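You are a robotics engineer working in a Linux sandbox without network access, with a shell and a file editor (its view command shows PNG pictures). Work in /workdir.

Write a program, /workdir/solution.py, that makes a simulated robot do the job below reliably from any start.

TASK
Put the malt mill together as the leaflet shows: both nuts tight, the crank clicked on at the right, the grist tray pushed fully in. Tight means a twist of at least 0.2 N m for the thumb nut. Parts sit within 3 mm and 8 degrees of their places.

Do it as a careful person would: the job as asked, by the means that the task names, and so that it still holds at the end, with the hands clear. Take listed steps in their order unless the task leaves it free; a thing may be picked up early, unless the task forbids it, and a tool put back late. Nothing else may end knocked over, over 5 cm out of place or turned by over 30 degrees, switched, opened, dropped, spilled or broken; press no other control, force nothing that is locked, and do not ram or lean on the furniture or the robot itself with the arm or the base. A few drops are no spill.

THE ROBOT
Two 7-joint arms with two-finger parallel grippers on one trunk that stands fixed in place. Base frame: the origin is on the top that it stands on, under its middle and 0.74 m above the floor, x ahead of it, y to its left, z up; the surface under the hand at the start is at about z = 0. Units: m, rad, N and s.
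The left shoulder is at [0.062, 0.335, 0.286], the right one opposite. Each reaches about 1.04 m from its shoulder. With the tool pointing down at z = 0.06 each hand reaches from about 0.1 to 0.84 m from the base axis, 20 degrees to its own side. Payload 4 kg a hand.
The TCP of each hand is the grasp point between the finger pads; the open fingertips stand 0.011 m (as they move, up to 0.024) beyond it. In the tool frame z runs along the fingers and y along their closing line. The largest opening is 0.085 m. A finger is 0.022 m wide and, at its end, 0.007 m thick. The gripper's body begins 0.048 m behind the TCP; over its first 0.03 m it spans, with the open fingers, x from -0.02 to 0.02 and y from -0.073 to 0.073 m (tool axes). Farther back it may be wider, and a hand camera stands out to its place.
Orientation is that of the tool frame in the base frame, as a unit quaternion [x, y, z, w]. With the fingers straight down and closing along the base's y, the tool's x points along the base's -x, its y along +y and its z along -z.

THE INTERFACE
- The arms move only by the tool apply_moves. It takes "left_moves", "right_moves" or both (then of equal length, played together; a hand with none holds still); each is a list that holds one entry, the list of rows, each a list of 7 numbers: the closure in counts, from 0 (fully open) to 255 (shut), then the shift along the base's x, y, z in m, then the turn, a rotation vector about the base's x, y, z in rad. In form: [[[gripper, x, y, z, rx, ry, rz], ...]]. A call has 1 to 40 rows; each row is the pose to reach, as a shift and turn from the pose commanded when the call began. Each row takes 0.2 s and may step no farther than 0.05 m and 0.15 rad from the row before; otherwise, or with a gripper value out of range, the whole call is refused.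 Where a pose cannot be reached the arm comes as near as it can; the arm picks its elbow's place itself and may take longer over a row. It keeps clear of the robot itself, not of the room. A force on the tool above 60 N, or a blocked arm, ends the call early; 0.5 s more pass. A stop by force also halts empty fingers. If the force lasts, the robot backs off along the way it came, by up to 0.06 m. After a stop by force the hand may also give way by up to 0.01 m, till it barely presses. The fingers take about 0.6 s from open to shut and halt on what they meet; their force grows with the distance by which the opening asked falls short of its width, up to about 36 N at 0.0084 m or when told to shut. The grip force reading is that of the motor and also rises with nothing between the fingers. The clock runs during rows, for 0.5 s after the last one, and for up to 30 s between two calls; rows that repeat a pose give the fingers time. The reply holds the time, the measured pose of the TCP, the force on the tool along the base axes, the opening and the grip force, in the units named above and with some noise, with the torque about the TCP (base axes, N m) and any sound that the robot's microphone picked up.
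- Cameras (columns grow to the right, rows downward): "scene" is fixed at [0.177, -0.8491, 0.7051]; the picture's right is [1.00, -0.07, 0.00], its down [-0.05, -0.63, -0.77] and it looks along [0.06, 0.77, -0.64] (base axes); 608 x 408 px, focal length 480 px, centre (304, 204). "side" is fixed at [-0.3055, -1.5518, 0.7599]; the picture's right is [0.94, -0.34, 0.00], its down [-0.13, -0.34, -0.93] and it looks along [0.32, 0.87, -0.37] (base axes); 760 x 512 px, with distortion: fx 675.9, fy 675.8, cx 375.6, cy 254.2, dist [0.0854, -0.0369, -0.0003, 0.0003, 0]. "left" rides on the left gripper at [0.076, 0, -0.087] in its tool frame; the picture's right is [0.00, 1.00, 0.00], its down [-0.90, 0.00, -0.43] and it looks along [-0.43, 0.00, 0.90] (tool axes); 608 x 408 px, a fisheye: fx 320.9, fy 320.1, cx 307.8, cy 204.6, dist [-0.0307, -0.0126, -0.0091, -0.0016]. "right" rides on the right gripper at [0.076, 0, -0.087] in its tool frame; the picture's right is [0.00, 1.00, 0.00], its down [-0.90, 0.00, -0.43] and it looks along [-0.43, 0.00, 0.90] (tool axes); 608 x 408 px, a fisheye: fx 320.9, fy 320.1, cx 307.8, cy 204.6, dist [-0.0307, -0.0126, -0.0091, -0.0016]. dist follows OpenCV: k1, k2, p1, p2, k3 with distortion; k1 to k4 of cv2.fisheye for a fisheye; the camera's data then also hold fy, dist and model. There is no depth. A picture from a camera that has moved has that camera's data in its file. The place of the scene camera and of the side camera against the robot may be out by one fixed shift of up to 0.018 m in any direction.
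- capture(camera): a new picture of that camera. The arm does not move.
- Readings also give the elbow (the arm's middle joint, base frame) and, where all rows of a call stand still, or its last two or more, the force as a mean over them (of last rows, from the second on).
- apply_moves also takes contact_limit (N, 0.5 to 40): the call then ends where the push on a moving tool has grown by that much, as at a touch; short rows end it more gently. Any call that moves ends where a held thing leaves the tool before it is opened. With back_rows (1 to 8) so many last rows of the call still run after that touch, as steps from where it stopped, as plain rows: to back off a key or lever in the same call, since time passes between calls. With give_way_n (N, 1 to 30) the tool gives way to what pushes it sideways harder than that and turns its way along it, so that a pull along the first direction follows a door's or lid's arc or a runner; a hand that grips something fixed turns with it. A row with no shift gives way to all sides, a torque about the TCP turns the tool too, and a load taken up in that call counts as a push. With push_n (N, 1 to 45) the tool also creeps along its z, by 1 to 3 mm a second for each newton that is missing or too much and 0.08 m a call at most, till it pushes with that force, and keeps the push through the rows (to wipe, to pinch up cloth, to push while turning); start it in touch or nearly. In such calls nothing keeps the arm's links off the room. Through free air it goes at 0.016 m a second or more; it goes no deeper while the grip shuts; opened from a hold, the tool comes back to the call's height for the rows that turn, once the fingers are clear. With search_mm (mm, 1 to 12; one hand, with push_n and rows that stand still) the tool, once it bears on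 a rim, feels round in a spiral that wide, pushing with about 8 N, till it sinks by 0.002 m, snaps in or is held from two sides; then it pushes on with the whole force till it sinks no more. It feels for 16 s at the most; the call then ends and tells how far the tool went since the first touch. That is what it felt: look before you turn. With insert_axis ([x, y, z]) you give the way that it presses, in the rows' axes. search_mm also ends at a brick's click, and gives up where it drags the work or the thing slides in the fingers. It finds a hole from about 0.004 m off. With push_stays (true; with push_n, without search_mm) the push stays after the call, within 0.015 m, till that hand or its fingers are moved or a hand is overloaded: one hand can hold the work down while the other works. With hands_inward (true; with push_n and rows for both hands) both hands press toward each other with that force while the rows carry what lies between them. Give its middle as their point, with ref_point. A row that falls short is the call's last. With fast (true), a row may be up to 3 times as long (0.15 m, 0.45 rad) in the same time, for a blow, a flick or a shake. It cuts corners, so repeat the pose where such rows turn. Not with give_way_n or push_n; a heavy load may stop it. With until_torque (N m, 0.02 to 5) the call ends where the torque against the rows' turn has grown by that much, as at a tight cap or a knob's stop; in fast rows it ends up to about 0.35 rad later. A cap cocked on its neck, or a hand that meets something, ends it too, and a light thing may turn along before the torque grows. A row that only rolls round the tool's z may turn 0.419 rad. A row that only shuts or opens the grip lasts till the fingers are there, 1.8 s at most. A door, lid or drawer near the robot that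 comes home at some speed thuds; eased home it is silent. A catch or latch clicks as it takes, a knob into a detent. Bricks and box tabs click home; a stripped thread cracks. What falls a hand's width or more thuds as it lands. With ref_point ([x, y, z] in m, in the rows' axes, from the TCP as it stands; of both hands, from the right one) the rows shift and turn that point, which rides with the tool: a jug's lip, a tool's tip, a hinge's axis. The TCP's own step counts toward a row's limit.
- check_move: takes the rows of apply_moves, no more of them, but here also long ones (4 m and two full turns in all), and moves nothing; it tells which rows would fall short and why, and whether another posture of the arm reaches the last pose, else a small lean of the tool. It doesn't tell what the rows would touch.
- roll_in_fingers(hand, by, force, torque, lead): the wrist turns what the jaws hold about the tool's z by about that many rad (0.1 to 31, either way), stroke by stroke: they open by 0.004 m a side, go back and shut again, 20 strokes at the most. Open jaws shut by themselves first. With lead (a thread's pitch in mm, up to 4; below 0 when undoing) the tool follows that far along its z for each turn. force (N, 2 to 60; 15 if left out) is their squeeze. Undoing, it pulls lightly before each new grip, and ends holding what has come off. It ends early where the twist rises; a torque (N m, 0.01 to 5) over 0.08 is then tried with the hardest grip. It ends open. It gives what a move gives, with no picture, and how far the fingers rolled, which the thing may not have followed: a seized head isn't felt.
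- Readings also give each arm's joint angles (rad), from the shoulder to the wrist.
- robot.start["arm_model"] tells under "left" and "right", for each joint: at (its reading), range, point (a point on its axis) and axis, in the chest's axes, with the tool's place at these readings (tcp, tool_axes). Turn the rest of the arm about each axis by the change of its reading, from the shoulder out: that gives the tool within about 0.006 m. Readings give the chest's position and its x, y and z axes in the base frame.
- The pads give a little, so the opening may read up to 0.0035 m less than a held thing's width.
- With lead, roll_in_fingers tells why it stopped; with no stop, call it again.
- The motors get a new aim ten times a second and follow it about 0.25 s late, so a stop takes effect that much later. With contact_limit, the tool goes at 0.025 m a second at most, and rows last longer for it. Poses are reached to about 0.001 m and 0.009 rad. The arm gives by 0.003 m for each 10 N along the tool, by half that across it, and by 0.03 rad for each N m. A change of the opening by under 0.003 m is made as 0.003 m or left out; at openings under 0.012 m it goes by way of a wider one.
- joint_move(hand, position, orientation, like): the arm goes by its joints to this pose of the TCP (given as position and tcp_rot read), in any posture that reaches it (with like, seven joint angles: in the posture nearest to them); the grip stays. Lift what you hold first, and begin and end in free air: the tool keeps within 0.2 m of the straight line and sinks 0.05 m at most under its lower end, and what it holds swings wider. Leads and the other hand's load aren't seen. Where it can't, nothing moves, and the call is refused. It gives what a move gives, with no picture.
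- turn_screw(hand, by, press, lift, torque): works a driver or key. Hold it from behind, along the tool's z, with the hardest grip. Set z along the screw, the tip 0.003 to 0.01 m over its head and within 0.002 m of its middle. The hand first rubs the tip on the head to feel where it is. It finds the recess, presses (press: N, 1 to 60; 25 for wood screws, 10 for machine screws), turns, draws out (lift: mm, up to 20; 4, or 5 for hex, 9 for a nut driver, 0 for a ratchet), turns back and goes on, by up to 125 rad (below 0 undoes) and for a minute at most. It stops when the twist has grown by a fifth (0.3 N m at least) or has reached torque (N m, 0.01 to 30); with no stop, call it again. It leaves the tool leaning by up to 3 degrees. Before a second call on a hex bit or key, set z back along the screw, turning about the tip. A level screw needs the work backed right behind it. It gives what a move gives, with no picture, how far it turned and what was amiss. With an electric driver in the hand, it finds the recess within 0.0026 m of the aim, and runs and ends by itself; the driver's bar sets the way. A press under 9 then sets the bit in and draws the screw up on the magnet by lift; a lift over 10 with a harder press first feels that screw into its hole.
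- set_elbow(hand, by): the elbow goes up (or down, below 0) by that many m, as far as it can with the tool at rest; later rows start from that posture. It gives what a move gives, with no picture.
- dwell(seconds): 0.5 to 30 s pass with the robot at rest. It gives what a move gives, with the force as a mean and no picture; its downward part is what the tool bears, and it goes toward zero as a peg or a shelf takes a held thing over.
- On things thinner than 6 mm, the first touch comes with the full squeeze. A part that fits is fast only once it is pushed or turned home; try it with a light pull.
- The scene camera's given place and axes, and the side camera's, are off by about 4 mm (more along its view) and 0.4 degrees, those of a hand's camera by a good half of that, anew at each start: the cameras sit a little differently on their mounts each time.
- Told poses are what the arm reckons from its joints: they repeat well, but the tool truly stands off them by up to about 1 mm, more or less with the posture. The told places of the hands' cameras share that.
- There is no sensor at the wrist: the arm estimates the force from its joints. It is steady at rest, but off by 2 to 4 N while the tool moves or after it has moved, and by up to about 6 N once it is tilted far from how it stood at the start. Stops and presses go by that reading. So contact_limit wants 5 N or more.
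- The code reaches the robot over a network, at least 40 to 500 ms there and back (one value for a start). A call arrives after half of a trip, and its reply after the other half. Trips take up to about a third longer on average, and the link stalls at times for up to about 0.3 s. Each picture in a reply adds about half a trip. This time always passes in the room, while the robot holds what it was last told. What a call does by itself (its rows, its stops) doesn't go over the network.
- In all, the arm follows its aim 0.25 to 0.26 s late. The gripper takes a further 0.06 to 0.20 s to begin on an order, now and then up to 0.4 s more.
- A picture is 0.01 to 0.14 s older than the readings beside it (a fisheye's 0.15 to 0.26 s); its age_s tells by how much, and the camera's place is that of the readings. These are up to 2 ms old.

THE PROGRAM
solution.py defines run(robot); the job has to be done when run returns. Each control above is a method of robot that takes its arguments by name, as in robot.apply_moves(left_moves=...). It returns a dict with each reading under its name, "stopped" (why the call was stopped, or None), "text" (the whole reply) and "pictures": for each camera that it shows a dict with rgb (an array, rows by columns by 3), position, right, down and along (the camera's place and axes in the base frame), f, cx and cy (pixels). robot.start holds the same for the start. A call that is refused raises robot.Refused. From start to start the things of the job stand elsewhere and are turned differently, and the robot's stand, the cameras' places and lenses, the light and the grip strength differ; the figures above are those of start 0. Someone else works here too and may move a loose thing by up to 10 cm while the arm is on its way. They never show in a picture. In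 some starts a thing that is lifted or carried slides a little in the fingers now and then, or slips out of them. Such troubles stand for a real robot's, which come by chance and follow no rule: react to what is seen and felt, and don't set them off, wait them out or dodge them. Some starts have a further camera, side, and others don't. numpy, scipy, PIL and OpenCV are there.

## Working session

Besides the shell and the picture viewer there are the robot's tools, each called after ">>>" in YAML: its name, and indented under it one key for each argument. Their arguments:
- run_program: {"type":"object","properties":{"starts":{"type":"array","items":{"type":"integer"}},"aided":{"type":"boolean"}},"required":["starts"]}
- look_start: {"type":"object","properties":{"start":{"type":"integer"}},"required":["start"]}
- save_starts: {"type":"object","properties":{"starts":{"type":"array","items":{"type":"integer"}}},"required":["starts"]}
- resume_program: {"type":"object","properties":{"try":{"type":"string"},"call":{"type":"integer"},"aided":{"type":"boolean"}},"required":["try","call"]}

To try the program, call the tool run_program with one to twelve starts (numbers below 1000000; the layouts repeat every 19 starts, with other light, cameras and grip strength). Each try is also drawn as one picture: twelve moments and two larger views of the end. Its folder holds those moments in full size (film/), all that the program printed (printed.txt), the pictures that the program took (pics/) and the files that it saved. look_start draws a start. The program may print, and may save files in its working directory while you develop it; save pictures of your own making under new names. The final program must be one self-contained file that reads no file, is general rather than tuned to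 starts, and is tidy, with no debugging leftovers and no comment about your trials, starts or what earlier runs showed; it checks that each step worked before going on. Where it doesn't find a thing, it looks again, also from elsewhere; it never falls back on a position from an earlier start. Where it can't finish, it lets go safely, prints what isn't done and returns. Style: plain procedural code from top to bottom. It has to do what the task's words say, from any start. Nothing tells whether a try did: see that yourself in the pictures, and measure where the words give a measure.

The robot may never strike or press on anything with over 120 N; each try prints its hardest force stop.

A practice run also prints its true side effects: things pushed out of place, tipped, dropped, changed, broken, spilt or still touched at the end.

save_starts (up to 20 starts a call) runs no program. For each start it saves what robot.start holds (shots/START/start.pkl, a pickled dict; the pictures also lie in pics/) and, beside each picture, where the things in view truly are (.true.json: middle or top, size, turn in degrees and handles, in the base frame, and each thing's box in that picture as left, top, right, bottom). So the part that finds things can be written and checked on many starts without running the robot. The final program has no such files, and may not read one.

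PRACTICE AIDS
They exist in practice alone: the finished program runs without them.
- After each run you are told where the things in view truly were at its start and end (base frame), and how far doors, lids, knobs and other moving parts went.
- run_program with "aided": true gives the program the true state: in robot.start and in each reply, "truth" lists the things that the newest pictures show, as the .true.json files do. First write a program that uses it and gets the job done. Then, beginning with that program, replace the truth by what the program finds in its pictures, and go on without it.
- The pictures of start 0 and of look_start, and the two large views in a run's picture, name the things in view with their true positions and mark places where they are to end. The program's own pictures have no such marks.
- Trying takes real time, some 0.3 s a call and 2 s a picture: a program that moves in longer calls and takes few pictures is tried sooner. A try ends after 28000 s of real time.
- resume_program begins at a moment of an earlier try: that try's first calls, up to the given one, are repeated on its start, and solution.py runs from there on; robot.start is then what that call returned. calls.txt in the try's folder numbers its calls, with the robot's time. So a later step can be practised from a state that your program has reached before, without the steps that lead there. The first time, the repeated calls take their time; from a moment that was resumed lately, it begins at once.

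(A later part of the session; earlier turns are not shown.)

```bash
cd /workdir; cat src/c_vis.py src/d_plan.py
```

```text
# ---------------------------------------------------------------- seeing

def look(hand):
    """A new picture of a hand's camera, with the hand as it stands."""
    view = dict(state["robot"].capture(camera=hand)["pictures"][hand])
    axes = Rotation.from_matrix(np.stack([view["right"], view["down"], view["along"]], 1))
    view.update(hand=hand, told=pose(view["position"], axes.as_rotvec()), tool=tool(hand),
                width=round(reading(hand, "width") / MM))
    view["image"] = cv2.GaussianBlur(view["rgb"].astype(np.float32), (0, 0), 0.6)
    view["fresh"] = np.ones(view["rgb"].shape[:2], np.float32)
    return view


def camera(view):
    return view["told"] @ state["mount"][view["hand"]]


def project(view, points):
    """Pixels of points in the frame of a fisheye camera."""
    radius = np.hypot(points[..., 0], points[..., 1]) + 1e-12
    angle = np.minimum(np.arctan2(radius, points[..., 2]), 1.3)
    scale = angle * np.polyval([*view["dist"][3::-1], 1.0], angle ** 2) / radius
    return np.stack([view["cx"] + view["f"] * scale * points[..., 0],
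                     view["cy"] + view["fy"] * scale * points[..., 1]], -1)


def pixels_of(view, points):
    return project(view, apply(inv(camera(view)), points))


def sample(image, pixels, how=cv2.INTER_LINEAR):
    return cv2.remap(image, pixels.astype(np.float32), None, how, borderMode=cv2.BORDER_REPLICATE)


def in_picture(view, pixels):
    height, width = view["rgb"].shape[:2]
    return (((pixels > 4) & (pixels < [width - 5, height - 5])).all(-1)
            & (np.hypot(pixels[..., 0] - view["cx"], pixels[..., 1] - view["cy"]) < 312))


def hidden(points, eye, planes):
    """Which points have one of these solids between them and the eye."""
    behind = np.zeros(len(points), bool)
    for p in planes:
        height, slope = points @ p[:, :3].T + p[:, 3] + 0.15 * MM, (eye - points) @ p[:, :3].T
        crossing = -height / np.where(abs(slope) < 1e-12, 1e-12, slope)
        enters, leaves = np.where(slope < 0, crossing, 0).max(1), np.where(slope >= 0, crossing, 1).min(1)
        behind |= enters.clip(0) < leaves.clip(None, 1)
    return behind


def outline(body, eye):
    """The edge points that a shape shows to an eye at this place in its frame."""
    sight = eye - body["points"]
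    grazing = ((sight * body["one"]).sum(1) > 0) != ((sight * body["other"]).sum(1) > 0)
    index = np.flatnonzero(body["sharp"] | grazing)
    return index[~hidden(body["points"][index], eye, body["planes"])]


def in_sight(view, name, points):
    """Which of these points the view shows, with neither the fingers nor any but the named thing before them."""
    eye = camera(view)
    seen = in_picture(view, pixels_of(view, points))
    rays = points - eye[:3, 3]
    rays /= np.linalg.norm(rays, axis=1, keepdims=True)
    others = [(shape(kind_of(other)), T) for other, T in things.items() if other not in (name, "wall")]
    for body, T in others + [(finger_shape(view["width"]), view["tool"])]:
        middle = apply(T, (body["low"] + body["high"]) / 2) - eye[:3, 3]
        near = seen & (middle @ middle - (rays @ middle) ** 2 < ((body["high"] - body["low"]) ** 2).sum() / 4)
        if near.any():
            seen[near] = ~hidden(apply(inv(T), points[near]), (inv(T) @ eye)[:3, 3], body["planes"])
    return seen


def visible(view, name, T):
    """The edge points of a thing at this pose that the view should show."""
    body = shape(kind_of(name))
    index = outline(body, (inv(T) @ camera(view))[:3, 3])
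    return index[in_sight(view, name, apply(T, body["points"][index]))]


def nearest_edges(view, points, along, reach, slack):
    """For points on lines in the camera's frame: the picture's edge within reach pixels, its normal and its weight.

    With slack, all points together are first slid by up to that many pixels to where they meet the most edges."""
    pixels = project(view, points)
    tangent = project(view, points + 1e-4 * along) - pixels
    tangent /= np.linalg.norm(tangent, axis=1, keepdims=True) + 1e-12
    normal = tangent[:, ::-1] * [1, -1]
    offsets = np.arange(-reach - slack - 1, reach + slack + 1.01, 0.5)
    across = pixels[:, None] + offsets[:, None] * normal[:, None]
    profile = sum(sample(view["image"], across + aside * tangent[:, None], cv2.INTER_CUBIC) for aside in (-2, 0, 2)) / 3
    slope = np.linalg.norm(profile[:, 2:] - profile[:, :-2], axis=2)
    before, here, after, offsets = slope[:, :-2], slope[:, 1:-1], slope[:, 2:], offsets[2:-2]
    peak = (here >= before) & (here > after) & (here > 2.5)
    weight = peak * here / (here + 10) * sample(view["fresh"], across[:, 2:-2])
    each, middle = np.arange(len(points)), np.zeros(len(points))
    if slack:
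        slides = np.array([d for d in product(range(-slack, slack + 1), repeat=2) if np.hypot(*d) <= slack])
        smeared = cv2.GaussianBlur(weight ** 2, (13, 1), 2.0)
        met = smeared[each, (2 * (slides @ normal.T - offsets[0])).round().astype(int)].sum(1)
        middle = normal @ slides[(met * (1 - 0.2 * (slides ** 2).sum(1) / slack ** 2)).argmax()]
    off = offsets - middle[:, None]
    weight *= abs(off) <= reach
    best = (weight * np.exp(-0.5 * (off / (0.6 * reach)) ** 2)).argmax(1)
    before, here, after, weight = (a[each, best] for a in (before, here, after, weight))
    shift = offsets[best] + 0.25 * (before - after) / np.minimum(before - 2 * here + after, -1e-6)
    return pixels + np.where(weight > 0, shift, 0)[:, None] * normal, normal, weight


def adjust(name, views, placed, spread, slack):
    """Tune unknowns, each about spread from 0, till the thing's edges lie on those of the views.

    placed(x, i) gives its pose for view i. Returns x and how well the edges are backed by the pictures (0 to 1)."""
    body, spread = shape(kind_of(name)), np.array(spread)
    x = np.zeros(len(spread))
    for count, reach in enumerate((6, 5, 4, 3, 2)):
        if count in (0, 2):
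            seen = [visible(view, name, placed(x, i)) for i, view in enumerate(views)]
        if sum(map(len, seen)) < 12:
            return x, 0.0
        misses, slopes, weights = [], [], []
        for i, (view, index) in enumerate(zip(views, seen)):
            if len(index):
                to_camera = [inv(camera(view)) @ placed(x + dx, i) for dx in np.eye(len(x) + 1, len(x), -1) * 1e-5]
                points = np.array([apply(T, body["points"][index]) for T in to_camera])
                found, normal, weight = nearest_edges(view, points[0], body["along"][index] @ to_camera[0][:3, :3].T,
                                                      reach, 0 if count else slack)
                miss = ((project(view, points) - found) * normal).sum(-1)
                misses.append(miss[0])
                slopes.append((miss[1:] - miss[0]).T / 1e-5)
                weights.append(weight)
        miss, slope, weight = map(np.concatenate, (misses, slopes, weights))
        trust = weight
        for _ in range(6):
            step = -np.linalg.solve(slope.T @ (slope * trust[:, None]) + np.diag(spread ** -2),
                                    slope.T @ (trust * miss) + x / spread ** 2)
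            trust = weight / (1 + ((miss + slope @ step) / (0.25 * reach)) ** 2)
        x = x + step
    return x, float(np.mean(weight * np.exp(-0.5 * ((miss + slope @ step) / 0.7) ** 2)))


def fit(name, views, T, spread, slack=0, axes=None):
    """The pose near T that fits the views best, and its backing.

    spread tells how far it may shift (m) along and turn (rad) about the given axes, else the base's through T."""
    axes = pose(T[:3, 3]) if axes is None else axes
    free = np.flatnonzero(spread)

    def placed(x, _=0):
        change = np.zeros(6)
        change[free] = x
        return axes @ pose(change[:3], change[3:]) @ inv(axes) @ T

    x, backing = adjust(name, views, placed, np.array(spread)[free], slack)
    return placed(x), backing


def match(name, view, T):
    """How well a view backs a thing's outline at this pose, the picture's upright and level edges counting alike."""
    body, index, to_camera = shape(kind_of(name)), visible(view, name, T), inv(camera(view)) @ T
    if len(index) < 12:
        return 0.0
    points = apply(to_camera, body["points"][index])
    found, normal, weight = nearest_edges(view, points, body["along"][index] @ to_camera[:3, :3].T, 3, 0)
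    met = weight * np.exp(-0.5 * (np.linalg.norm(found - project(view, points), axis=1) / 1.3) ** 2)
    return float(np.sqrt(np.prod(met @ normal ** 2 / (normal ** 2).sum(0))))


def calibrate(hand, views):
    """Work out from views of the frame how the camera sits on this hand, and where the frame is."""
    def mill(x):
        return things["frame"] @ flat(*x[6:10])

    def placed(x, i):
        told = views[i]["told"]
        eye = pose(x[10 + 3 * i:13 + 3 * i]) @ told @ state["mount"][hand] @ pose(x[:3], x[3:6])
        return camera(views[i]) @ inv(eye) @ mill(x)

    spread = [3 * MM] * 3 + [0.005] * 3 + [5 * MM, 5 * MM, 0.1 * MM, 0.02] + [0.05 * MM] * 3 * len(views)
    x, backing = adjust("frame", views, placed, spread, 28)
    state["mount"][hand] = state["mount"][hand] @ pose(x[:3], x[3:6])
    things["frame"] = mill(x)
    return backing


def note_changes(view, before):
    """Mark as fresh only those pixels of a view that differ from an earlier one from the same place."""
    table = apply(flat(*camera(view)[:2, 3]), list(product((-0.2, 0, 0.2), (-0.2, 0, 0.2), [0])))
    warp = cv2.findHomography(pixels_of(before, table), pixels_of(view, table))[0]
    now, then = (np.log(cv2.GaussianBlur(v["image"], (0, 0), 1.0) + 25) for v in (view, before))
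    then = cv2.warpPerspective(then, warp, now.shape[1::-1], borderMode=cv2.BORDER_REPLICATE)
    then += np.median(now - then, (0, 1))
    change = np.maximum(now - cv2.dilate(then, None), cv2.erode(then, None) - now).max(2)
    view["fresh"] = cv2.dilate(np.clip((change - 0.04) / 0.08, 0, 1), None, iterations=2)


def note_known(views, but=None):
    """Mark as fresh only those pixels of the views that lie on no edge of a known thing, but for the named one."""
    for view in views:
        view["fresh"][:] = 1
        for name in set(things) - {but}:
            body, index = shape(kind_of(name)), visible(view, name, things[name])
            ends = body["points"][index, None] + np.array([[-2 * MM], [2 * MM]]) * body["along"][index, None]
            strokes = pixels_of(view, apply(things[name], ends)).round().astype(np.int32)
            cv2.polylines(view["fresh"], strokes, False, 0, 3)


def edge_map(name, views, xs, ys, z):
    """The fresh edges that the views agree on in the plane at this height, as six terms to be weighed by terms_for."""
    grid = np.stack([*np.meshgrid(xs, ys, indexing="ij"), np.full((len(xs), len(ys)), z)], -1)
    total, count = 0, 0.4
    for view in views:
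        sight, pixels = camera(view)[:3, 3] - grid, pixels_of(view, grid)
        slant = (sight[..., :1] - 1j * sight[..., 1:2]) / np.maximum(sight[..., 2:], 0.05)
        blur = np.clip(0.4 * CELL * view["f"] / max(sight[0, 0, 2], 0.1), 0.5, 3)
        image = np.log(sample(cv2.GaussianBlur(view["image"], (0, 0), blur), pixels) + 25)
        seen = in_sight(view, name, grid[::2, ::2].reshape(-1, 3)).reshape(grid[::2, ::2].shape[:2])
        seen = cv2.erode(np.kron(seen, np.ones((2, 2), np.float32)), None)[:len(xs), :len(ys), None]
        edges = ((cv2.Sobel(image, -1, 1, 0) - 1j * cv2.Sobel(image, -1, 0, 1)) ** 2).mean(2, keepdims=True)
        edges *= seen * sample(view["fresh"], pixels)[..., None] / (abs(edges) + 0.02)
        total, count = total + edges * np.dstack([np.ones_like(slant), slant, slant ** 2]), count + seen
    return cv2.GaussianBlur((total / count).astype(np.complex64).view(np.float32), (0, 0), 0.6)


def terms_for(direction):
    """The weights that turn an edge map into the strength of the edges along this direction."""
    level, up = (direction[0] + 1j * direction[1]) / np.linalg.norm(direction), direction[2] / np.linalg.norm(direction)
    return np.complex64([level ** 2, -2 * up * level, up ** 2]).view(np.float32)


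def candidates(name, lying, views, area, yaws, count, lift=0.0):
    """Scored poses in the area (x from, to, y from, to) at which the thing matches the views' edges best.

    Each pose in lying is turned by the yaws and raised by up to lift, and gives that count of them."""
    @lru_cache(None)
    def strength(*direction):
        return (100 * space @ terms_for(direction)).clip(-100, 100).astype(np.int16).ravel()

    body, marks, lengths, found = shape(kind_of(name)), [], [], []
    for rest in lying:
        index = outline(body, apply(inv(rest), (0, 0, 2.0)))
        level = 1 - (body["along"][index] @ rest[2, :3]) ** 2
        index = index[np.argsort(-level * np.random.default_rng(0).uniform(0.3, 1, len(index)))[:100]]
        marks.append((apply(rest, body["points"][index]) / [CELL, CELL, LAYER], body["along"][index] @ rest[:3, :3].T))
        lengths.append(level.sum())
    every, lifts = np.vstack([points for points, _ in marks]), round(lift / LAYER) + 1
    rim = int(np.hypot(every[:, 0], every[:, 1]).max()) + 2
    xs, ys = (np.arange(low - rim * CELL, high + rim * CELL, CELL) for low, high in (area[:2], area[2:]))
    layers = {int(layer) + up for layer in set(every[:, 2].round()) for up in range(lifts)}
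    space = np.zeros((max(layers) + 2, len(xs), len(ys), 6), np.float32)
    for layer in layers:
        space[layer] = edge_map(name, views, xs, ys, layer * LAYER)
    for rest, (points, along), length in zip(lying, marks, lengths):
        scores = np.zeros((len(yaws), lifts * len(xs) * len(ys)), np.int16)
        for score, yaw in zip(scores, yaws):
            turn = flat(0, 0, 0, yaw)
            starts = (apply(turn, points).round().astype(int) + [rim, rim, 0]) @ [len(ys), 1, len(xs) * len(ys)]
            directions = (3 * apply(turn, along)).round()
            for start, direction in zip(starts, directions * np.sign(directions @ [1, 10, 100])[:, None]):
                score += strength(*direction)[start:start + len(score)]
        scores = scores.reshape(-1, lifts, len(xs), len(ys))[..., :-2 * rim, :-2 * rim]
        best = scores.max(0)
        for _ in range(count):
            up, i, j = np.unravel_index(best.argmax(), best.shape)
            T = flat(xs[i + rim], ys[j + rim], up * LAYER, yaws[scores[:, up, i, j].argmax()]) @ rest
            found.append((best[up, i, j] / 100 / (along[:, :2] ** 2).sum() * np.sqrt(length / max(lengths)), T))
            best[:, max(0, i - 5):i + 6, max(0, j - 5):j + 6] = -100
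    return found


# ---------------------------------------------------------------- choosing a hand and a grasp

X, Y, Z = np.eye(3)

# kind -> where the fingers may close on it: point, direction, width, room to spare as they come, how far their tips
# reach beyond the point (all in mm), and how much less that hold is liked
PINCHES = {
    "roller": [((0, y, 0), (np.cos(a), 0, np.sin(a)), 34, 20, 9, abs(a) + abs(y) / 40)
               for y in (0, 20, -20) for a in (0, 0.4, -0.4)] + [((0, y, 0), X, 12, 20, 6, 2) for y in (42, -43)],
    "plate": [((0, 0, 50), Y, 40, 18, 8, 0), ((0, 0, 45), Y, 40, 18, 8, 0.1), ((0, 0, 18), Y, 71.2, 13, 8, 0.3)]
             + [((0, y, z), X, 5.4, 20, 6, 0.8) for y, z in ((0, 48), (28, 20), (-28, 20))],
    "cap": [((0, 0, 9), X, 62, 14, 6.8, 0)] + [((x, 0, 9), Y, 18, 18, 6.8, 1 + abs(x) / 50) for x in (0, 20, -20)]
           + [((x, 0, 6), Z, 12, 18, 5, 1.5) for x in (0, 20, -20)],
    "nut": [((0, 0, 9), (np.cos(a), np.sin(a), 0), 25, 18, 6.5, 0) for a in np.arange(6) * PI / 6]
           + [((0, 0, 7), Z, 14, 18, 6, 1.5)],
    "hopper": [((x, 0, 76), X, 2, 20, 10, 0) for x in (44, -44)]
              + [((x, y, 77), Y, 2, 20, 9, 0.3 + abs(x) / 100) for x in (0, 22, -22) for y in (61, -61)]
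              + [((x, y, 2.3), Z, 4.6, 12, 6, 1.2) for x in (10, -10) for y in (42, -42)]
              + [((0, y, 2.3), X, 36, 18, 5, 1) for y in (40, -40)],
    "guard": [((0, 0, 20), (np.cos(a), np.sin(a), 0), 16, 22, 9, 0) for a in np.arange(6) * PI / 6]
             + [((x, y, 1.5), Z, 3, 16, 5, 1.5) for x, y in ((37, 0), (-37, 0), (0, 55), (0, -55))],
    "crank": [((60, -42, 0), (np.cos(a), 0, np.sin(a)), 21.4, 18, 5.5, abs(a)) for a in (0, 0.2, -0.2)]
             + [((36, -17, 0), Y, 7, 18, 5, 1.5), ((0, -11, 0), Y, 21.8, 18, 5, 2)],
    "tray": [((-59.5, 0, 25), Y, 8, 20, 11, 0), ((0, 0, 30), Y, 58.4, 18, 12, 0.3), ((44, 0, 32), X, 2.5, 20, 10, 0.5),
             ((-36, 0, 20), Z, 40, 18, 8, 1.5)],
}

# kind -> the turns after which it lies still on the table, besides upright
FALLEN = {"plate": [Y * PI / 2, X * PI / 2, X * PI], "cap": [X * PI / 2], "nut": [Y * PI / 2, X * PI],
          "hopper": [Y * 1.16, X * 1.36, X * PI], "guard": [Y * 2.53, X * 2.69], "crank": [X * PI],
          "tray": [X * PI / 2, -X * PI / 2, Y * PI / 2, X * PI]}


def on_table(name, turn):
    """A part after this turn, set on the table with its middle over the origin."""
    low, high = bounds(name, pose(turn=turn))
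    return pose((*-(low + high)[:2] / 2, -low[2]), turn)


def rests(name):
    """The poses in which a part lies on the table, the upright one first."""
    return [on_table(name, turn) for turn in [0 * Z] + FALLEN.get(kind_of(name), [])]


def righted(name, T):
    """Of the poses that look the same as this one, the most upright."""
    same = {"roller": [pose(turn=Y * a) for a in np.arange(48) * PI / 24], "cap": [pose((0, 0, 11.9 * MM), PI * X)]}
    return max([T] + [T @ turn for turn in same.get(kind_of(name), [])], key=lambda at: at[2, 2])


@lru_cache(None)
def grasps(kind):
    """The ways to hold a part, in its own frame: each pinch from all round, also less deep and with less gape."""
    ways = []
    for (at, across, width, spare, beyond, cost), sign in product(PINCHES[kind], (1, -1)):
        y = sign * np.array(across, float)
        x = np.cross(Z, y) if abs(y[2]) < 0.9 else X
        T = pose(np.array(at) * MM)
        T[:3, :3] = np.stack([x, y, np.cross(x, y)], 1) / [np.linalg.norm(x), 1, np.linalg.norm(x)]
        ways += [{"tool": T @ pose(turn=Y * angle) @ flat(0, 0, (beyond - less) * MM - fingertip(width * MM)),
                  "width": width * MM, "open": round(width + gape), "cost": cost + less / 10 + (gape < spare)}
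                 for angle, less, gape in product(np.arange(32) * PI / 16, (0, 4), (spare, 7))]
    return ways


def off_table(way, T):
    """The grasp of a part at this pose, raised till the fingertips clear the table; None if that would spoil it."""
    tips = apply(T @ way["tool"], hand_shape(round(way["width"] / MM))["skin"])
    by = max(0.0, 1.5 * MM - tips[:, 2].min())
    return {**way, "tool": inv(T) @ raised(T @ way["tool"], by), "cost": way["cost"] + 20 * by} if by < 0.012 else None


def backed(T, by):
    return T @ flat(0, 0, -by)


def lifted(hand, T, load):
    """Where the tool goes from a grasp: straight up, or back along its axis where that leaves more room."""
    return max(raised(T, 0.03), raised(backed(T, 0.05), 0.01), key=lambda end: min(0, room(hand, end, load)))


def hand_fits(poses, width_mm, name):
    """Whether the hand, opened that wide, is clear of the table and of all things but the named one at these poses."""
    body = hand_shape(width_mm)
    return all(apply(T, body["skin"])[:, 2].min() > 0.8 * MM and clearance(body, T, [name], 0.01) > 0.8 * MM
               for T in poses)


def plans(name, T, goals):
    """Hands, grasps and goals (of these pairs of pose and cost) for a part at T that leave room, the easiest first."""
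    def upright(way, row):
        return row[:3] @ way["tool"][:3, 2] < -0.42

    @lru_cache(None)
    def over_table(i, *row):
        hand = apply(ways[i]["tool"], hand_shape(round(ways[i]["width"] / MM) + 4)["skin"])
        return upright(ways[i], np.array(row)) and (hand @ row[:3]).min() + row[3] > 0.8 * MM

    @lru_cache(None)
    def comes_in(i):
        poses, width = [backed(T @ ways[i]["tool"], by) for by in (0, 0.02, 0.05, 0.09)], ways[i]["open"]
        return (all(gap(hand_shape(width), at, shape(kind_of(name)), T, 0.01) > 0.8 * MM for at in poses)
                and hand_fits(poses, width, name))

    ways, options = list(filter(None, (off_table(way, T) for way in grasps(kind_of(name)) if upright(way, T[2])))), []
    rows = [tuple(goal[2].round(5)) for goal, _ in goals]
    for (i, way), hand in product(enumerate(ways), SIDE):
        take = T @ way["tool"]
        cost = way["cost"] + strain(hand, take) + strain(hand, backed(take, 0.09)) + 0.05 * (hand != state["busy"])
        for (goal, extra), row in zip(goals, rows):
            if cost < np.inf and over_table(i, *row):
                put = goal @ way["tool"]
                lean = np.arccos(min(1, -max(take[2, 2], put[2, 2])))
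                options.append((cost + extra + lean + strain(hand, put), i, hand, goal))
    options.sort(key=lambda option: option[0])
    for _, i, hand, goal in islice((option for option in options if option[0] < np.inf and comes_in(option[1])), 3000):
        put = goal @ ways[i]["tool"]
        if hand_fits([backed(put, by) for by in (0, 0.02, 0.06)], round(ways[i]["width"] / MM) + 4, name):
            yield hand, ways[i], goal


def choose(name, goals, off, onward=None):
    """The easiest hand, grasp and goal for taking a part to a goal by way of this shift off it, or None.

    With onward goals, only a goal will do from which the part could be taken on to one of those."""
    refused, leads_on = [], {}
    for hand, way, goal in plans(name, things[name], goals):
        take, put = things[name] @ way["tool"], goal @ way["tool"]
        ends = np.array([take, put])[:, :3, :3]
        if len(refused) > 60:
            break
        if any(hand == other and abs(ends - those)[both].max() < 0.15 for other, those, both in refused):
            continue
        if id(goal) not in leads_on:
            leads_on[id(goal)] = onward is None or any(plans(name, goal, onward))
        if not leads_on[id(goal)]:
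            continue
        use(hand)
        hover, above, load = backed(take, 0.09), flat(*off) @ put, {**way, "name": name}
        there = arc(hand, tool(hand), hover, twist_now(hand)) + line(hover, take)
        if not (feasible(hand, there) and route(hand, tool(hand), hover, twist=twist_now(hand))):
            refused.append((hand, ends, [0]))
        elif not (feasible(hand, there + arc(hand, take, above, twist_of(hand, take)) + line(above, put))
                  and route(hand, lifted(hand, take, load), above, load, twist_of(hand, take))
                  and route(hand, backed(put, 0.07), parked(hand), twist=twist_of(hand, put))):
            refused.append((hand, ends, [0, 1]))
        else:
            return hand, way, goal
    return None


def free_spots(name):
    """Poses on the free table, each with its cost, where a part may be put or left to tip over for a better grasp."""
    places = [flat(x, y) for x, y in product(np.arange(0.16, 0.5, 0.03), np.arange(-0.36, 0.37, 0.03))]
    away = [distance(T, things[name]) for T in places]
    costs = [abs(T[1, 3]) + abs(T[0, 3] - 0.28) - 10 * clearance(shape("nut"), T, [name], 0.11) + way / 2 + (way < 0.05)
             for T, way in zip(places, away)]
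    best = []
    for i in np.argsort(costs):
        if len(best) < 4 and all(distance(places[i], places[j]) > 0.1 for j in best):
            best.append(i)
    lying = [(rest, 2 * np.linalg.norm(turn_of(rest))) for rest in rests(name)]
    lying += [(raised(rest, 8 * MM), cost + 1.5) for rest, cost in lying[:2]]
    lying += [(on_table(name, 0.7 * axis), 4) for axis in (X, Y)]
    spots = [(places[i] @ flat(0, 0, 0, yaw) @ rest, costs[i] + abs(yaw) / 10 + cost)
             for i, yaw, (rest, cost) in product(best, np.arange(-4, 4) * PI / 4, lying)]
    return [(T, cost) for T, cost in spots if clearance(shape(kind_of(name)), T, [name]) > 0.01]
```

```bash
cd /workdir; cat src/e_find.py
```

```text
# ---------------------------------------------------------------- finding things

LYING = [4 * MM, 4 * MM, 0, 0, 0, 0.08]
ASKEW = [4 * MM, 4 * MM, 4 * MM, 0.08, 0.08, 0.08]
YELLOW = {"cap": (0.4, 1), "nut": (0.4, 1), "rack": (0.4, 1), "plate": (0, 0.8), "roller": (0, 0.4)}
STANDS = {"roller": "cradle", "plate": "rack"}
SURE = {"roller": 0.28, "crank": 0.38, "guard": 0.36, "hopper": 0.42, "tray": 0.45, "plate": 0.45, "nut": 0.48}
TILTS = [tilt * np.array([np.cos(a), np.sin(a), 0]) for tilt in np.linspace(0, PI, 13)
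         for a in np.linspace(0, 2 * PI, max(1, 4 * round(5 * np.sin(tilt))), endpoint=False)]


def square(point, half):
    return point[0] - half, point[0] + half, point[1] - half, point[1] + half


def yellow_share(name, views, T):
    """How much of the top of a thing at this pose has the colour of brass, copper or wood."""
    points = apply(T, shape(kind_of(name))["points"])
    top = points[points[:, 2] > points[:, 2].max() - 3 * MM]
    top = 0.7 * top + 0.3 * top.mean(0)
    colours = []
    for view in views:
        pixels = pixels_of(view, top[in_sight(view, name, top)]).round().astype(int)
        colours += [view["rgb"][v, u] / 1.0 for u, v in pixels]
    return np.mean([red > 1.25 * blue + 10 for red, _, blue in colours] or 0)


def plausible(name, views, T):
    """Whether a part at this pose would keep out of the table and of the other things, and has its colour."""
    kind, points = kind_of(name), apply(T, shape(kind_of(name))["points"])
    sunk = min(gaps(points, shape(kind_of(other)), at, 0).min() for other, at in things.items()
               if other not in (name, STANDS.get(kind), "trunk", "leaflet"))
    least, most = YELLOW.get(kind, (0, 1))
    return sunk > -3.5 * MM and points[:, 2].min() > -1.8 * MM and least <= yellow_share(name, views, T) <= most


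def lies_still(name, T):
    """Whether a part at this pose has its middle over the places where it touches the table or other things."""
    body, near = shape(kind_of(name)), 3.5 * MM
    points = apply(T, body["skin"])
    touches = [points[points[:, 2] < 2 * MM]]
    for other, at in things.items():
        corners = apply(at, shape(kind_of(other))["skin"])
        touches += [points[gaps(points, shape(kind_of(other)), at, near) < near],
                    corners[gaps(corners, body, T, near) < near]]
    touches = np.float32(np.vstack(touches)[:, :2] / MM)
    return (len(touches) > 0 and points[:, 2].min() > -2 * MM
            and cv2.pointPolygonTest(cv2.convexHull(touches), points.mean(0)[:2] / MM, True) > -6)


def best_first(found):
    return sorted(found, key=lambda hit: -hit[0])


def distinct(name, found, apart):
    """Of scored poses, the best first, those that differ from every better one by at least that much."""
    kept = []
    for score, T in best_first(found):
        marks = np.vstack([bounds(name, T), apply(T, shape(kind_of(name))["points"].mean(0))])
        if all(np.abs(marks - other).max() > apart for other in kept):
            kept.append(marks)
            yield score, T


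def search(name, views, area, lying, count=8):
    """The places in an area where the views may show a part that lies in one of these ways, as (merit, pose)."""
    found = []
    for score, T in candidates(name, lying, views, area, np.arange(0, 2 * PI, 0.1), count):
        T, backing = fit(name, views, T, LYING)
        found.append((score * backing, T))
    return best_first(found)


def overview(hand, shift=0.0):
    """Tool poses high over a hand's half of the table."""
    return [aim((x - shift, (y - shift) * SIDE[hand], 0.36), SIDE[hand] * PI / 2)
            for x, y in ((0.34, 0.34), (0.42, 0.15), (0.25, -0.03))]


def look_from(hand, choices):
    """One picture for each list of tool poses, from the first of them that the hand can get to."""
    use(hand)
    set_fingers(hand, OPEN)
    views = []
    for poses in choices:
        for T in poses:
            way = strain(hand, T) < 0.5 and room(hand, T) > 0.02 and clear_way(hand, T)
            if way:
                play(hand, way)
                views.append(look(hand))
                break
    return views


def look_round(point, away):
    """Pictures of a point from three sides and about that far away."""
    def facing(yaw, height, share):
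        at = point + share * ([0.3, 0, point[2]] - point) + height * Z
        lean = np.cross(-Z, (point - at) / np.linalg.norm(point - at))
        return pose(at, lean) @ aim((0, 0, 0), yaw)

    def unhandy(hand):
        return abs(np.hypot(*(point - shoulder(hand))[:2]) - 0.42) - 0.06 * (hand == state["busy"])

    hand = min(SIDE, key=unhandy)
    return look_from(hand, [[facing(SIDE[hand] * (yaw + aside), away + more, share) for share, more, aside
                             in product((0, 0.25, 0.5), (0, 0.06, 0.14), (0, 0.6, -0.6))] for yaw in (0.5, 2.3, 4.1)])


def find_frame(views):
    """Note where the frame stands, and with it the fixed things around; returns whether the views show it."""
    fits = [fit("frame", views, T, LYING)
            for _, T in candidates("frame", [np.eye(4)], views, (0.2, 0.5, -0.25, 0.25), (-0.1, 0, 0.1), 3)]
    T = max(fits, key=lambda found: found[1])[0]
    if sum(fit("frame", [view], T, LYING, 4)[1] > 0.35 for view in views) >= 2:
        things.update(frame=T, wall=T, pipework=T)
    return "frame" in things


def find_leaflet(views):
    """Note where the leaflet stands behind the frame."""
    def best(found, slack):
        fits = [(score, *fit("leaflet", views, T, [0.02, 0.02, 0, 0, 0, 0.05], slack)) for score, T in found]
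        return best_first([(score * backing, T) for score, T, backing in fits])[0][1]

    x, y = things["frame"][:2, 3]
    area = x + 0.07, x + 0.18, y - 0.15, y + 0.15
    T = best(candidates("leaflet", [np.eye(4)], views, area, np.linspace(-0.2, 0.2, 21), 12), 14)
    things["leaflet"] = best([(1, T @ flat(dx, 0)) for dx in np.arange(-0.016, 0.041, 0.008)], 0)


def find_parts(views):
    """Note where the parts lie as they were laid out, the roller on its cradle and the plate in its rack."""
    y = things["frame"][1, 3]
    for name in ("hopper", "tray", "guard", "roller", "crank", "rack", "cap 1", "cap 2", "nut 1", "nut 2"):
        rest = raised(rests(name)[0], 5.5 * MM * (name == "roller"))
        for merit, T in search(name, views, (0.04, 0.64, y - 0.42, y + 0.45), [rest]):
            if merit > 0.12 and name not in things and plausible(name, views, T):
                things[name] = T
        if name == "roller" and name in things:
            things["cradle"] = raised(things[name], -rest[2, 3])
        if name == "rack" and name in things:
            things["plate"] = raised(things[name], 4 * MM)


def survey():
    """Find the mill and its parts, and learn how each hand's camera sits."""
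    for hand in SIDE:
        bearing, radius, _, twist = polar(hand, tool(hand), twist_now(hand))[:4]
        move(hand, from_polar(hand, bearing, min(radius, 0.36), 0.42, twist, 0, 0))
    for shift in (0.0, 0.04, -0.04):
        high = {}
        for hand in SIDE:
            use(hand)
            by_joints(hand, raised(overview(hand, shift)[0], 0.02))
            high[hand] = look_from(hand, [[T] for T in overview(hand, shift)])
        views = high["left"] + high["right"]
        if find_frame(views):
            break
    else:
        raise Stuck("the mill's frame was not found")
    find_leaflet(views)
    for hand in ("right", "left"):
        close = look_from(hand, [[things["frame"] @ flat(0, 0, 0, SIDE[hand] * yaw) @ aim((0.014, 0, z))
                                  for z in (0.175, 0.2)] for yaw in (0, 2.1, 4.2)])
        calibrate(hand, high[hand][1:] + close)
    find_leaflet(views)
    find_parts(views)
    state.update({"overview": views, "laid out": dict(things)})


def freshness(name, views, T):
    """The share of the edges of a thing at this pose that fall on fresh pixels."""
    points = shape(kind_of(name))["points"]
    pixels = [pixels_of(view, apply(T, points[visible(view, name, T)])).round().astype(int) for view in views]
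    return np.mean([view["fresh"][v, u] for view, those in zip(views, pixels) for u, v in those] or not views)


def look_again():
    """The first overview taken anew, fresh only where it has changed. Parts that were knocked about are noted anew."""
    views = []
    for before in sorted(state["overview"], key=lambda view: view["hand"] != state["busy"]):
        for view in look_from(before["hand"], [[before["tool"]]]):
            note_changes(view, before)
            views.append(view)
    moved = [name for name, T in things.items() if kind_of(name) in PINCHES and T[2, 3] < 0.06
             and freshness(name, views, T) > 0.6]
    for name, was in [(name, things.pop(name)) for name in moved]:
        for merit, T in search(name, views, square(was[:, 3], 0.2), [flat(*-was[:2, 3]) @ was] + rests(name), 3):
            if merit > 0.1 and name not in things and plausible(name, views, T):
                things[name] = T
    return views


def rounds_for(name):
    """Ever new sets of views over the table, fresh where a missing part may show in them."""
    if name in state["laid out"]:
        first = box(*((bounds(name, state["laid out"][name]) / MM + [[-5], [5]]).T.ravel()))
        views = look_again()
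        for view in views:
            cv2.fillConvexPoly(view["fresh"], cv2.convexHull(pixels_of(view, first).round().astype(np.int32)), 1)
        yield views
    for shift in (0.04, -0.04):
        views = [view for hand in SIDE for view in look_from(hand, [[T] for T in overview(hand, shift)])]
        note_known(views)
        yield views


def closely(name, far, last, middle, half, lift):
    """The merit and the pose of a part within half of this place and up to lift above the table, however it leans.

    Close views show its edges; the far ones bear out that it did not lie there at first. It was last known at last."""
    def rated(T, spread):
        T, backing = fit(name, views, T, spread)
        T = righted(name, T)
        liking, free = (1, fit(name, views, T, ASKEW)[0]) if spread is LYING else (0.85 + 0.05 * T[2, 2], T)
        liking *= 1 if lies_still(name, free) else 0.7
        return plausible(name, views, T) * liking * backing * freshness(name, far, T), T

    views, area, level = look_round(middle, 0.13), square(middle, half), rests(name)
    if not views:
        return 0, None
    note_known(views)
    lying = [T for _, T in search(name, views, area, level, 2)]
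    tilted = [on_table(name, turn) for turn in TILTS]
    found = candidates(name, level + tilted, views, area, np.arange(0, 2 * PI, 0.14), 1, lift)
    found[len(level):] = islice(distinct(name, found[len(level):], 4 * MM), 24)
    leaning = lying[:3] + [T for _, T in found]
    if last is not None and last[2, 3] > 0.06 and np.hypot(*(last[:2, 3] - middle[:2])) < half:
        leaning += [raised(last, by) @ pose(turn=turn) for by in np.arange(-0.048, 0.013, 0.006)
                    for turn in product((0, 0.1, -0.1), (0, 0.1, -0.1), [0])]
    leaning = [rated(fit(name, views, T, ASKEW, 6)[0], ASKEW) for T in leaning]
    finalists = [(T, LYING) for _, T in islice(distinct(name, [rated(T, LYING) for T in lying], MM), 2)]
    finalists += [(T, ASKEW) for _, T in islice(distinct(name, leaning, 2 * MM), 4)]
    if kind_of(name) == "nut":
        finalists += [(T @ pose((0, 0, 18 * MM), PI * X), spread) for T, spread in finalists if abs(T[2, 2]) < 0.9]
    if name in state["laid out"] and distance(state["laid out"][name], pose(middle)) < 0.05:
        finalists.append((state["laid out"][name], LYING))
    found = []
    for T, spread in finalists:
        things[name] = T
        note_known(views, name)
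        del things[name]
        found.append(rated(T, spread))
    return best_first(found)[0]


def suspects(name, views):
    """The likeliest places of a part on the table, and the mill: each as its middle, half its width and its height."""
    found = [(merit, T) for merit, T in search(name, views, (0.0, 0.7, -0.6, 0.6), rests(name), 4)
             if merit > 0.005 and all(gap(shape(kind_of(name)), T, shape(kind), things[kind], 0) > -0.01
                                      for kind in ("wall", "pipework"))]
    places = [(merit, bounds(name, T).mean(0), 0.03, 0.025) for merit, T in islice(distinct(name, found, 0.04), 3)]
    top = max(bounds(kind, things[kind])[1, 2] for kind in ("frame", "hopper") if kind in things)
    return [place[1:] for place in best_first(places + [(0.06, apply(things["frame"], (0, 0, top - 0.04)), 0.07, top)])]


def find_again(name):
    """Look over the table for a part that is not where it was, and make sure of it from close by."""
    last, sure, best = things.pop(name, None), SURE.get(kind_of(name), 0.55), (0, None)
    for views in rounds_for(name):
        for place in suspects(name, views):
            if best[0] < 0.8 * sure:
                best = best_first([best, closely(name, views, last, *place)])[0]
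        if best[0] > 0.5 * sure:
            things[name] = best[1]
            return
    raise Stuck("it was not found")
```

```bash
cd /workdir; cat src/f_job.py
```

```text
# ---------------------------------------------------------------- taking and putting

IN_HAND = [1.5 * MM, 0.8 * MM, 1.5 * MM, 0.015, 0.05, 0.015]
SEATED = [2 * MM, 2 * MM, 1.5 * MM, 0.03, 0.03, 0.03]


def push(hand, end, way, beyond=0.012, limit=10):
    """Go slowly to a pose and beyond it along a direction, till the tool meets something; returns how far short."""
    move(hand, flat(*way * beyond) @ end, 0.005, contact_limit=limit)
    return (end - tool(hand))[:3, 3] @ way


def frame_shift(view):
    """How this hand last saw the frame stand against its noted pose, which makes up for the arm's own small error."""
    T, backing = fit("frame", [view], things["frame"], [1.2 * MM, 1.2 * MM, 0.5 * MM, 0, 0, 0.004], 6)
    if backing > 0.3:
        state["shift"][view["hand"]] = T @ inv(things["frame"])
    return state["shift"][view["hand"]]


def pick(name, hand, way):
    """Look at a part from where the hand comes in, and lift it."""
    set_fingers(hand, OPEN)
    travel(hand, backed(things[name] @ way["tool"], 0.09))
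    round_on_top = kind_of(name) == "nut" and abs(things[name][2, 2]) > 0.9
    T, backing = fit(name, [look(hand)], things[name], LYING[:5] + [0 if round_on_top else 0.08], 12)
    if backing < 0.55 * min(0.42, SURE.get(kind_of(name), 0.55)):
        raise Stuck("it is not where it was")
    things[name], grip = T, T @ way["tool"]
    set_fingers(hand, way["open"] * MM)
    move(hand, backed(grip, 0.04))
    if push(hand, grip, grip[:3, 2], 0) > 3 * MM:
        raise Stuck("the fingers met something on their way down")
    set_fingers(hand, 0)
    if not max(way["width"] / 2, way["width"] - 4 * MM) < reading(hand, "width") < way["width"] + 3 * MM:
        raise Stuck("the fingers did not close on it as they should")
    missed = (inv(grip) @ tool(hand))[:3, 3] * [1, 0, 1]
    state["load"] = {**way, "name": name, "from": T, "tool": way["tool"] @ pose(missed)}
    move(hand, lifted(hand, tool(hand), state["load"]), 0.015)
    check_hold(hand)


def drag(name):
    """Press on a part with shut fingers, and draw it away from the things that hem it in."""
    def room_after(shift):
        return clearance(shape(kind_of(name)), flat(*shift) @ things[name], [name], 0.06)

    points = apply(things[name], shape(kind_of(name))["points"])
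    top, least = points[points[:, 2] > points[:, 2].max() - 2 * MM].mean(0), min(0, room_after(0 * X)) - 2 * MM
    shifts = [apply(flat(0, 0, 0, yaw), 0.06 * X) for yaw in np.arange(16) * PI / 8]
    shifts = [shift for shift in shifts if all(room_after(shift * share) > least for share in np.linspace(0.1, 1, 7))]
    shifts.sort(key=lambda shift: np.linalg.norm(top + shift - 0.25 * X) - 3 * room_after(shift))
    for shift, pitch, yaw, hand in product(shifts[:4], (0, 0.3, -0.3, 0.6, -0.6, 0.85), np.arange(8) * PI / 4, SIDE):
        T = aim(top + 8 * MM * abs(np.sin(pitch)) * Z, yaw, pitch) @ flat(0, 0, -fingertip(0))
        poses = [backed(raised(T, 0.012), 0.07), raised(T, 0.012), T, flat(*shift / 2) @ T, flat(*shift) @ T]
        if all(strain(hand, at) < 0.5 for at in poses) and hand_fits(poses + [backed(poses[1], 0.03)], 0, name):
            use(hand)
            set_fingers(hand, 0)
            way = clear_way(hand, poses[0])
            if way and feasible(hand, way + line(poses[0], T) + line(T, poses[-1])):
                travel(hand, poses[0])
                move(hand, poses[1])
                push(hand, T, -Z, 0.005)
                move(hand, raised(tool(hand), -1.2 * MM))
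                move(hand, flat(*shift) @ tool(hand), 0.004, contact_limit=20)
                move(hand, backed(raised(tool(hand), 0.01), 0.06))
                return
    raise Stuck("no hand can take it")


def take(name, goals, off):
    """Pick a part up in a way that serves for one of the goals, after shifting or turning it over if need be.

    Returns the hand and the goal."""
    for count in range(7):
        plan = choose(name, goals, off)
        if plan:
            pick(name, *plan[:2])
            return plan[0], plan[2]
        spots, up = free_spots(name), 0.03 * Z
        straighter = [spot for spot in spots if spot[0][2, 2] > things[name][2, 2] + 0.3]
        plan = (count % 2 == 0 and choose(name, spots, up, goals)
                or straighter and (choose(name, straighter, up) or choose(name, spots, up, straighter))
                or choose(name, spots, up))
        if plan:
            pick(name, *plan[:2])
            set_down(plan[0], plan[2])
        else:
            drag(name)
        if not plan or not any(np.allclose(plan[2][2], rest[2]) for rest in rests(name)):
            find_again(name)
    raise Stuck("no grasp serves for its seat")


def in_hand(name, view):
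    """The merit and the pose of the load by this view; it may have slid down or swung between the fingers."""
    found, pinch = [], apply(inv(things[name]), view["tool"][:3, 3])
    for down, swing in product((0, 3, 6, 9), (0, 0.12, -0.12)):
        T = raised(view["tool"] @ pose(turn=swing * Y) @ inv(view["tool"]) @ things[name], -down * MM)
        T = fit(name, [view], T, IN_HAND, 10, view["tool"])[0]
        slide = apply(T, pinch) - view["tool"][:3, 3]
        found.append((match(name, view, T) - abs(swing) - np.linalg.norm(slide * [15, 15, 4]), T))
    return best_first(found)[0]


def bring(hand, goal, off):
    """Carry the load to this shift off its goal, and line it up by sight; returns the tool's pose at the goal."""
    load, name = state["load"], state["load"]["name"]
    travel(hand, flat(*off) @ goal @ load["tool"])
    for _ in range(3):
        view = look(hand)
        merit, T = in_hand(name, view)
        if merit > 0.25:
            things[name], load["tool"] = T, inv(T) @ view["tool"]
        end = frame_shift(view) @ goal @ load["tool"]
        near = distance(tool(hand), flat(*off) @ end) < 3 * MM
        settle(hand, flat(*off) @ end)
        check_hold(hand)
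        if near:
            break
    return end


def insert(hand, goal, off, beyond=0.012, aside=0.0):
    """Lead the load to its goal from this shift off it.

    Where it catches, feel for the way in; then look again, and aim so much to the one side and to the other."""
    way = -off / np.linalg.norm(off)
    for side in (0, -1, 1):
        end = bring(hand, goal @ flat(0, side * aside), off)
        short = push(hand, end, way, beyond)
        check_hold(hand)
        if short > 2.5 * MM:
            play(hand, [tool(hand)] * 2, search_mm=3, push_n=10, insert_axis=way.tolist())
            check_hold(hand)
        short = (end - tool(hand))[:3, 3] @ way
        if short < 2.5 * MM:
            return
        move(hand, flat(*off + way * short) @ tool(hand), 0.015)
    raise Stuck("it does not go in")


def release(hand, away=None):
    """Open the fingers as far as there is room, and draw them back by this shift or else along their own axis."""
    load, T = state["load"], tool(hand)
    things[load["name"]], state["load"] = T @ inv(load["tool"]), None
    poses, least = [backed(T, by) for by in (0, 0.02, 0.06)], round(load["width"] / MM) + 4
    fitting = (mm for mm in range(load["open"], least, -2) if hand_fits(poses, mm, load["name"]))
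    set_fingers(hand, next(fitting, least) * MM)
    move(hand, backed(T, 0.07) if away is None else flat(*away) @ T, 0.02)


def set_down(hand, spot):
    name = state["load"]["name"]
    push(hand, bring(hand, spot, 0.03 * Z), -Z)
    release(hand)
    things[name] = spot


def sits(name, T, goal):
    return np.abs(bounds(name, T) - bounds(name, goal)).max() < 3 * MM


def check_seat(hand, name, goal):
    """Look at a part that was let go, and make sure that it sits on its seat."""
    set_fingers(hand, OPEN)
    view = look(hand)
    things[name], backing = fit(name, [view], goal, SEATED, 8)
    if backing < 0.25 or not sits(name, things[name], frame_shift(view) @ goal):
        raise Stuck("it does not sit on its seat")
    things[name] = goal


# ---------------------------------------------------------------- the steps of the leaflet

# kind -> (its seats in the frame in mm, its turns there, the height from which it is lowered)
SEATS = {"roller": ([(0, 0, 91.5)], [0], 0.04), "plate": ([(21, 0, 68)], [0, PI], 0.045),
         "cap": ([(0, 40, 98), (0, -40, 98)], [0, PI], 0.042),
         "nut": ([(-21, 40, 116), (-21, -40, 116)], np.arange(8) * PI / 4, 0.024),
         "hopper": ([(21, 0, 110)], [0, PI], 0.028), "guard": ([(21, 0, 174)], [0, PI], 0.034)}


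def lower_in(name):
    """Lower a part onto a free seat of its kind."""
    places, yaws, height = SEATS[kind_of(name)]
    twins = [T for other, T in things.items() if other != name and kind_of(other) == kind_of(name)]
    goals = [things["frame"] @ flat(*np.array(at) * MM, yaw) for at, yaw in product(places, yaws)]
    goals = [T for T in goals if all(distance(T, twin) > 0.015 for twin in twins)]
    if kind_of(name) == "cap":
        goals += [T @ pose((0, 0, 11.9 * MM), PI * X) for T in goals if abs(things[name][2, 2]) < 0.5]
    if not any(sits(name, things[name], goal) for goal in goals):
        hand, goal = take(name, [(T, 0) for T in goals], height * Z)
        insert(hand, goal, height * Z)
        release(hand)
        check_seat(hand, name, goal)


def spin(hand, angle, sink=0.0):
    """Let the tool sink a little along its axis, then roll it clockwise about that axis."""
    axis = tool(hand)[:3, 2]
    call("apply_moves", **{f"{hand}_moves": [[[state["closure"][hand], *(axis * sink).tolist(), *(axis * a).tolist()]
                                              for a in np.linspace(0, angle, int(abs(angle) / 0.38) + 2)]]})


def tighten(name):
    """Run a nut down its stud with a light grip, turn on till its twist is felt, and give it a firm last twist."""
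    hand, (x, y, z) = state["busy"], things[name][:3, 3]
    T = from_polar(hand, *polar(hand, aim((x, y, z + 3 * MM + fingertip(0.025))))[:3], 0, 0, 0)
    set_fingers(hand, OPEN)
    travel(hand, raised(T, 0.06))
    T[:2, 3] = fit(name, [look(hand)], things[name], [1.5 * MM, 1.5 * MM, 0, 0, 0, 0], 8)[0][:2, 3]
    set_fingers(hand, 0.035)
    if push(hand, T, -Z, 0) > 3 * MM:
        raise Stuck("the fingers met something on their way down")
    spin(hand, -2.2)
    for _ in range(8):
        set_fingers(hand, 0.021)
        spin(hand, 4.4)
        set_fingers(hand, 0.035)
        spin(hand, -4.4, 0.7 * MM)
    for _ in range(5):
        stopped = call("roll_in_fingers", hand=hand, by=4.0, force=60, torque=0.25, lead=1.0)["stopped"]
        state["closure"][hand] = closure_for(0.038)
        if "twist" in (stopped or ""):
            break
        spin(hand, -2.2 - SIDE[hand] * reading(hand, "joint angles")[6])
    else:
        raise Stuck("it does not come tight")
    call("roll_in_fingers", hand=hand, by=1.0, force=60, torque=0.42, lead=1.0)
    move(hand, raised(tool(hand), 0.07), 0.02)
    check_seat(hand, name, things["frame"] @ flat(*(inv(things["frame"]) @ things[name])[:2, 3], 0.11))


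def on_shaft(angle):
    """The crank's pose on the shaft; at angle 0 it hangs straight down."""
    return things["frame"] @ pose((0, -0.055, 0.0915), (0, PI / 2 + angle, 0))


def click_on(name):
    """Push the crank onto the roller's shaft till it clicks."""
    way = things["frame"][:3, 1]
    hand, goal = take(name, [(on_shaft(level + angle), abs(angle) / 2)
                             for level, angle in product((PI / 2, -PI / 2), (0, 0.2, -0.2))], -0.032 * way)
    state["readings"].pop("heard", None)
    insert(hand, goal, -0.032 * way)
    for limit in (20, 26, 32):
        if "snap" not in state["readings"].get("heard", ""):
            push(hand, tool(hand), way, 0.04, limit)
    if "snap" not in state["readings"].get("heard", ""):
        move(hand, flat(*-0.035 * way) @ tool(hand), 0.005, contact_limit=20)
        raise Stuck("it does not click")
    release(hand, (0, -0.05, 0.01))


def let_hang(name):
    """Make sure that the crank is on the shaft, and ease its handle straight under it, as the leaflet shows it."""
    def round_handle(angle, pitch=0.35, lean=0.15):
        handle = pose(apply(on_shaft(angle), (0.06, -0.045, 0)), lean * Y)
        return handle @ aim((0, 0, 0), PI / 2, pitch) @ flat(0, 0, 0.005 - fingertip(0.022))

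    hand, before, lead = "right", flat(0, -0.05, 0.02), 0.0
    lookout = raised(before @ round_handle(0, 0.55, 0), 0.1)
    use(hand)
    set_fingers(hand, OPEN)
    travel(hand, lookout)
    for allowed in (0.045, 0.045, 0.06, 0.06, 0.09, 0.13, PI):
        view = look(hand)
        T, backing = max((fit(name, [view], on_shaft(angle), [MM, 2 * MM, MM, 0, 0.1, 0], 6, on_shaft(0))
                          for angle in np.linspace(-1.8, 1.8, 37)), key=lambda found: found[1])
        if backing < 0.2:
            raise Stuck("it is not seen on the shaft")
        things[name], angle = T, turn_of(inv(on_shaft(0)) @ T)[1]
        if abs(angle) < allowed:
            return
        lead = np.clip(lead - np.copysign(0.035, angle), -0.1, 0.1)
        set_fingers(hand, 0.045)
        move(hand, before @ round_handle(angle))
        move(hand, round_handle(angle), 0.005, contact_limit=10)
        if distance(tool(hand), round_handle(angle)) < 5 * MM:
            set_fingers(hand, 0.022 if abs(angle) < 0.6 else 0.019)
            angles = angle + (lead - angle) * fractions(abs(lead - angle) / 0.08)
            play(hand, [round_handle(at) for at in (*angles, lead)], contact_limit=20)
            set_fingers(hand, 0.045)
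        move(hand, before @ tool(hand), 0.02)
        set_fingers(hand, OPEN)
        move(hand, lookout)


def slide_in(name):
    """Set the tray into the frame's opening."""
    off = -0.072 * things["frame"][:3, 0]
    hand, goal = take(name, [(things["frame"] @ flat(-0.027, 0, 0.01), 0)], off)
    insert(hand, goal, off, beyond=0, aside=2.5 * MM)
    push(hand, tool(hand), -Z, 0.018)
    release(hand, (-0.03, 0, 0.04))


def push_home(name):
    """Push the tray in with shut fingers till it stops."""
    hand, way = state["busy"], things["frame"][:3, 0]
    T = things["frame"] @ aim((-0.0795, 0, 0.016), 0, 0.2) @ flat(0, 0, -fingertip(0))
    set_fingers(hand, 0)
    travel(hand, flat(*-0.045 * way) @ T)
    short = push(hand, T, way, limit=12)
    move(hand, flat(-0.04, 0, 0.03) @ T, 0.02)
    check_seat(hand, name, things["frame"] @ flat(0.001, 0, 0.004))
    if short > 3 * MM:
        raise Stuck("it stopped short")


STEPS = [(lower_in, "roller"), (lower_in, "plate"), (lower_in, "cap 1"), (lower_in, "cap 2"),
         (lower_in, "nut 1"), (tighten, "nut 1"), (lower_in, "nut 2"), (tighten, "nut 2"),
         (lower_in, "hopper"), (lower_in, "guard"), (click_on, "crank"), (let_hang, "crank"),
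         (slide_in, "tray"), (push_home, "tray")]


def put_aside(hand):
    """Set the load down on a free spot or where it came from; if the hand can get to neither, right under it."""
    load, name = state["load"], state["load"]["name"]
    for spot, _ in sorted(free_spots(name) + [(load["from"], 1)], key=lambda spot: spot[1]):
        put = spot @ load["tool"]
        if (strain(hand, put) < 1 and hand_fits([put, backed(put, 0.06)], round(load["width"] / MM) + 4, name)
                and clear_way(hand, raised(put, 0.03))):
            return set_down(hand, spot)
    push(hand, tool(hand), -Z, bounds(name, things[name])[0, 2] + 0.01)
    release(hand)


def free_hand():
    """Put aside what the busy hand holds, or else open it and draw it back."""
    hand = state["busy"]
    if state["load"]:
        put_aside(hand)
    else:
        set_fingers(hand, min(OPEN, reading(hand, "width") + 0.01))
        if room(hand, tool(hand)) < 0.02:
            move(hand, backed(tool(hand), 0.05), 0.02)


def persist(step, name):
    """Do a step, and return whether it worked.

    Where it goes wrong, free the hand, look for the part if it is still loose, and begin again."""
    for attempt in range(14):
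        try:
            if attempt:
                free_hand()
            if attempt > 1 or abs(reading(state["busy"], "joint angles")[4]) > 1.8:
                park(state["busy"])
            if name not in things or (attempt and step in (lower_in, click_on, slide_in)):
                find_again(name)
            step(name)
            return True
        except (Stuck, state["robot"].Refused) as trouble:
            print(f"{name}: {trouble}")
    return False


def clear_hands():
    """Let go of everything, and take both hands out to the sides."""
    for action, *arguments in ((free_hand,), (park, "left"), (park, "right")):
        try:
            action(*arguments)
        except (Stuck, state["robot"].Refused) as trouble:
            print(trouble)


def run(robot):
    things.clear()
    things["trunk"] = np.eye(4)
    state.update(robot=robot, readings=dict(robot.start), busy="right", load=None,
                 mount={hand: np.eye(4) for hand in SIDE}, shift={hand: np.eye(4) for hand in SIDE},
                 closure={hand: closure_for(robot.start[f"{hand}_width"]) for hand in SIDE})
    undone = {(step, name): f"{name} ({step.__name__.replace('_', ' ')})" for step, name in STEPS}
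    try:
        survey()
        for step, name in STEPS:
            if persist(step, name):
                del undone[step, name]
            elif step is not let_hang:
                break
    except (Stuck, robot.Refused) as trouble:
        print(trouble)
    clear_hands()
    print("Not done: " + ", ".join(undone.values()) if undone else "The mill is put together.")
```

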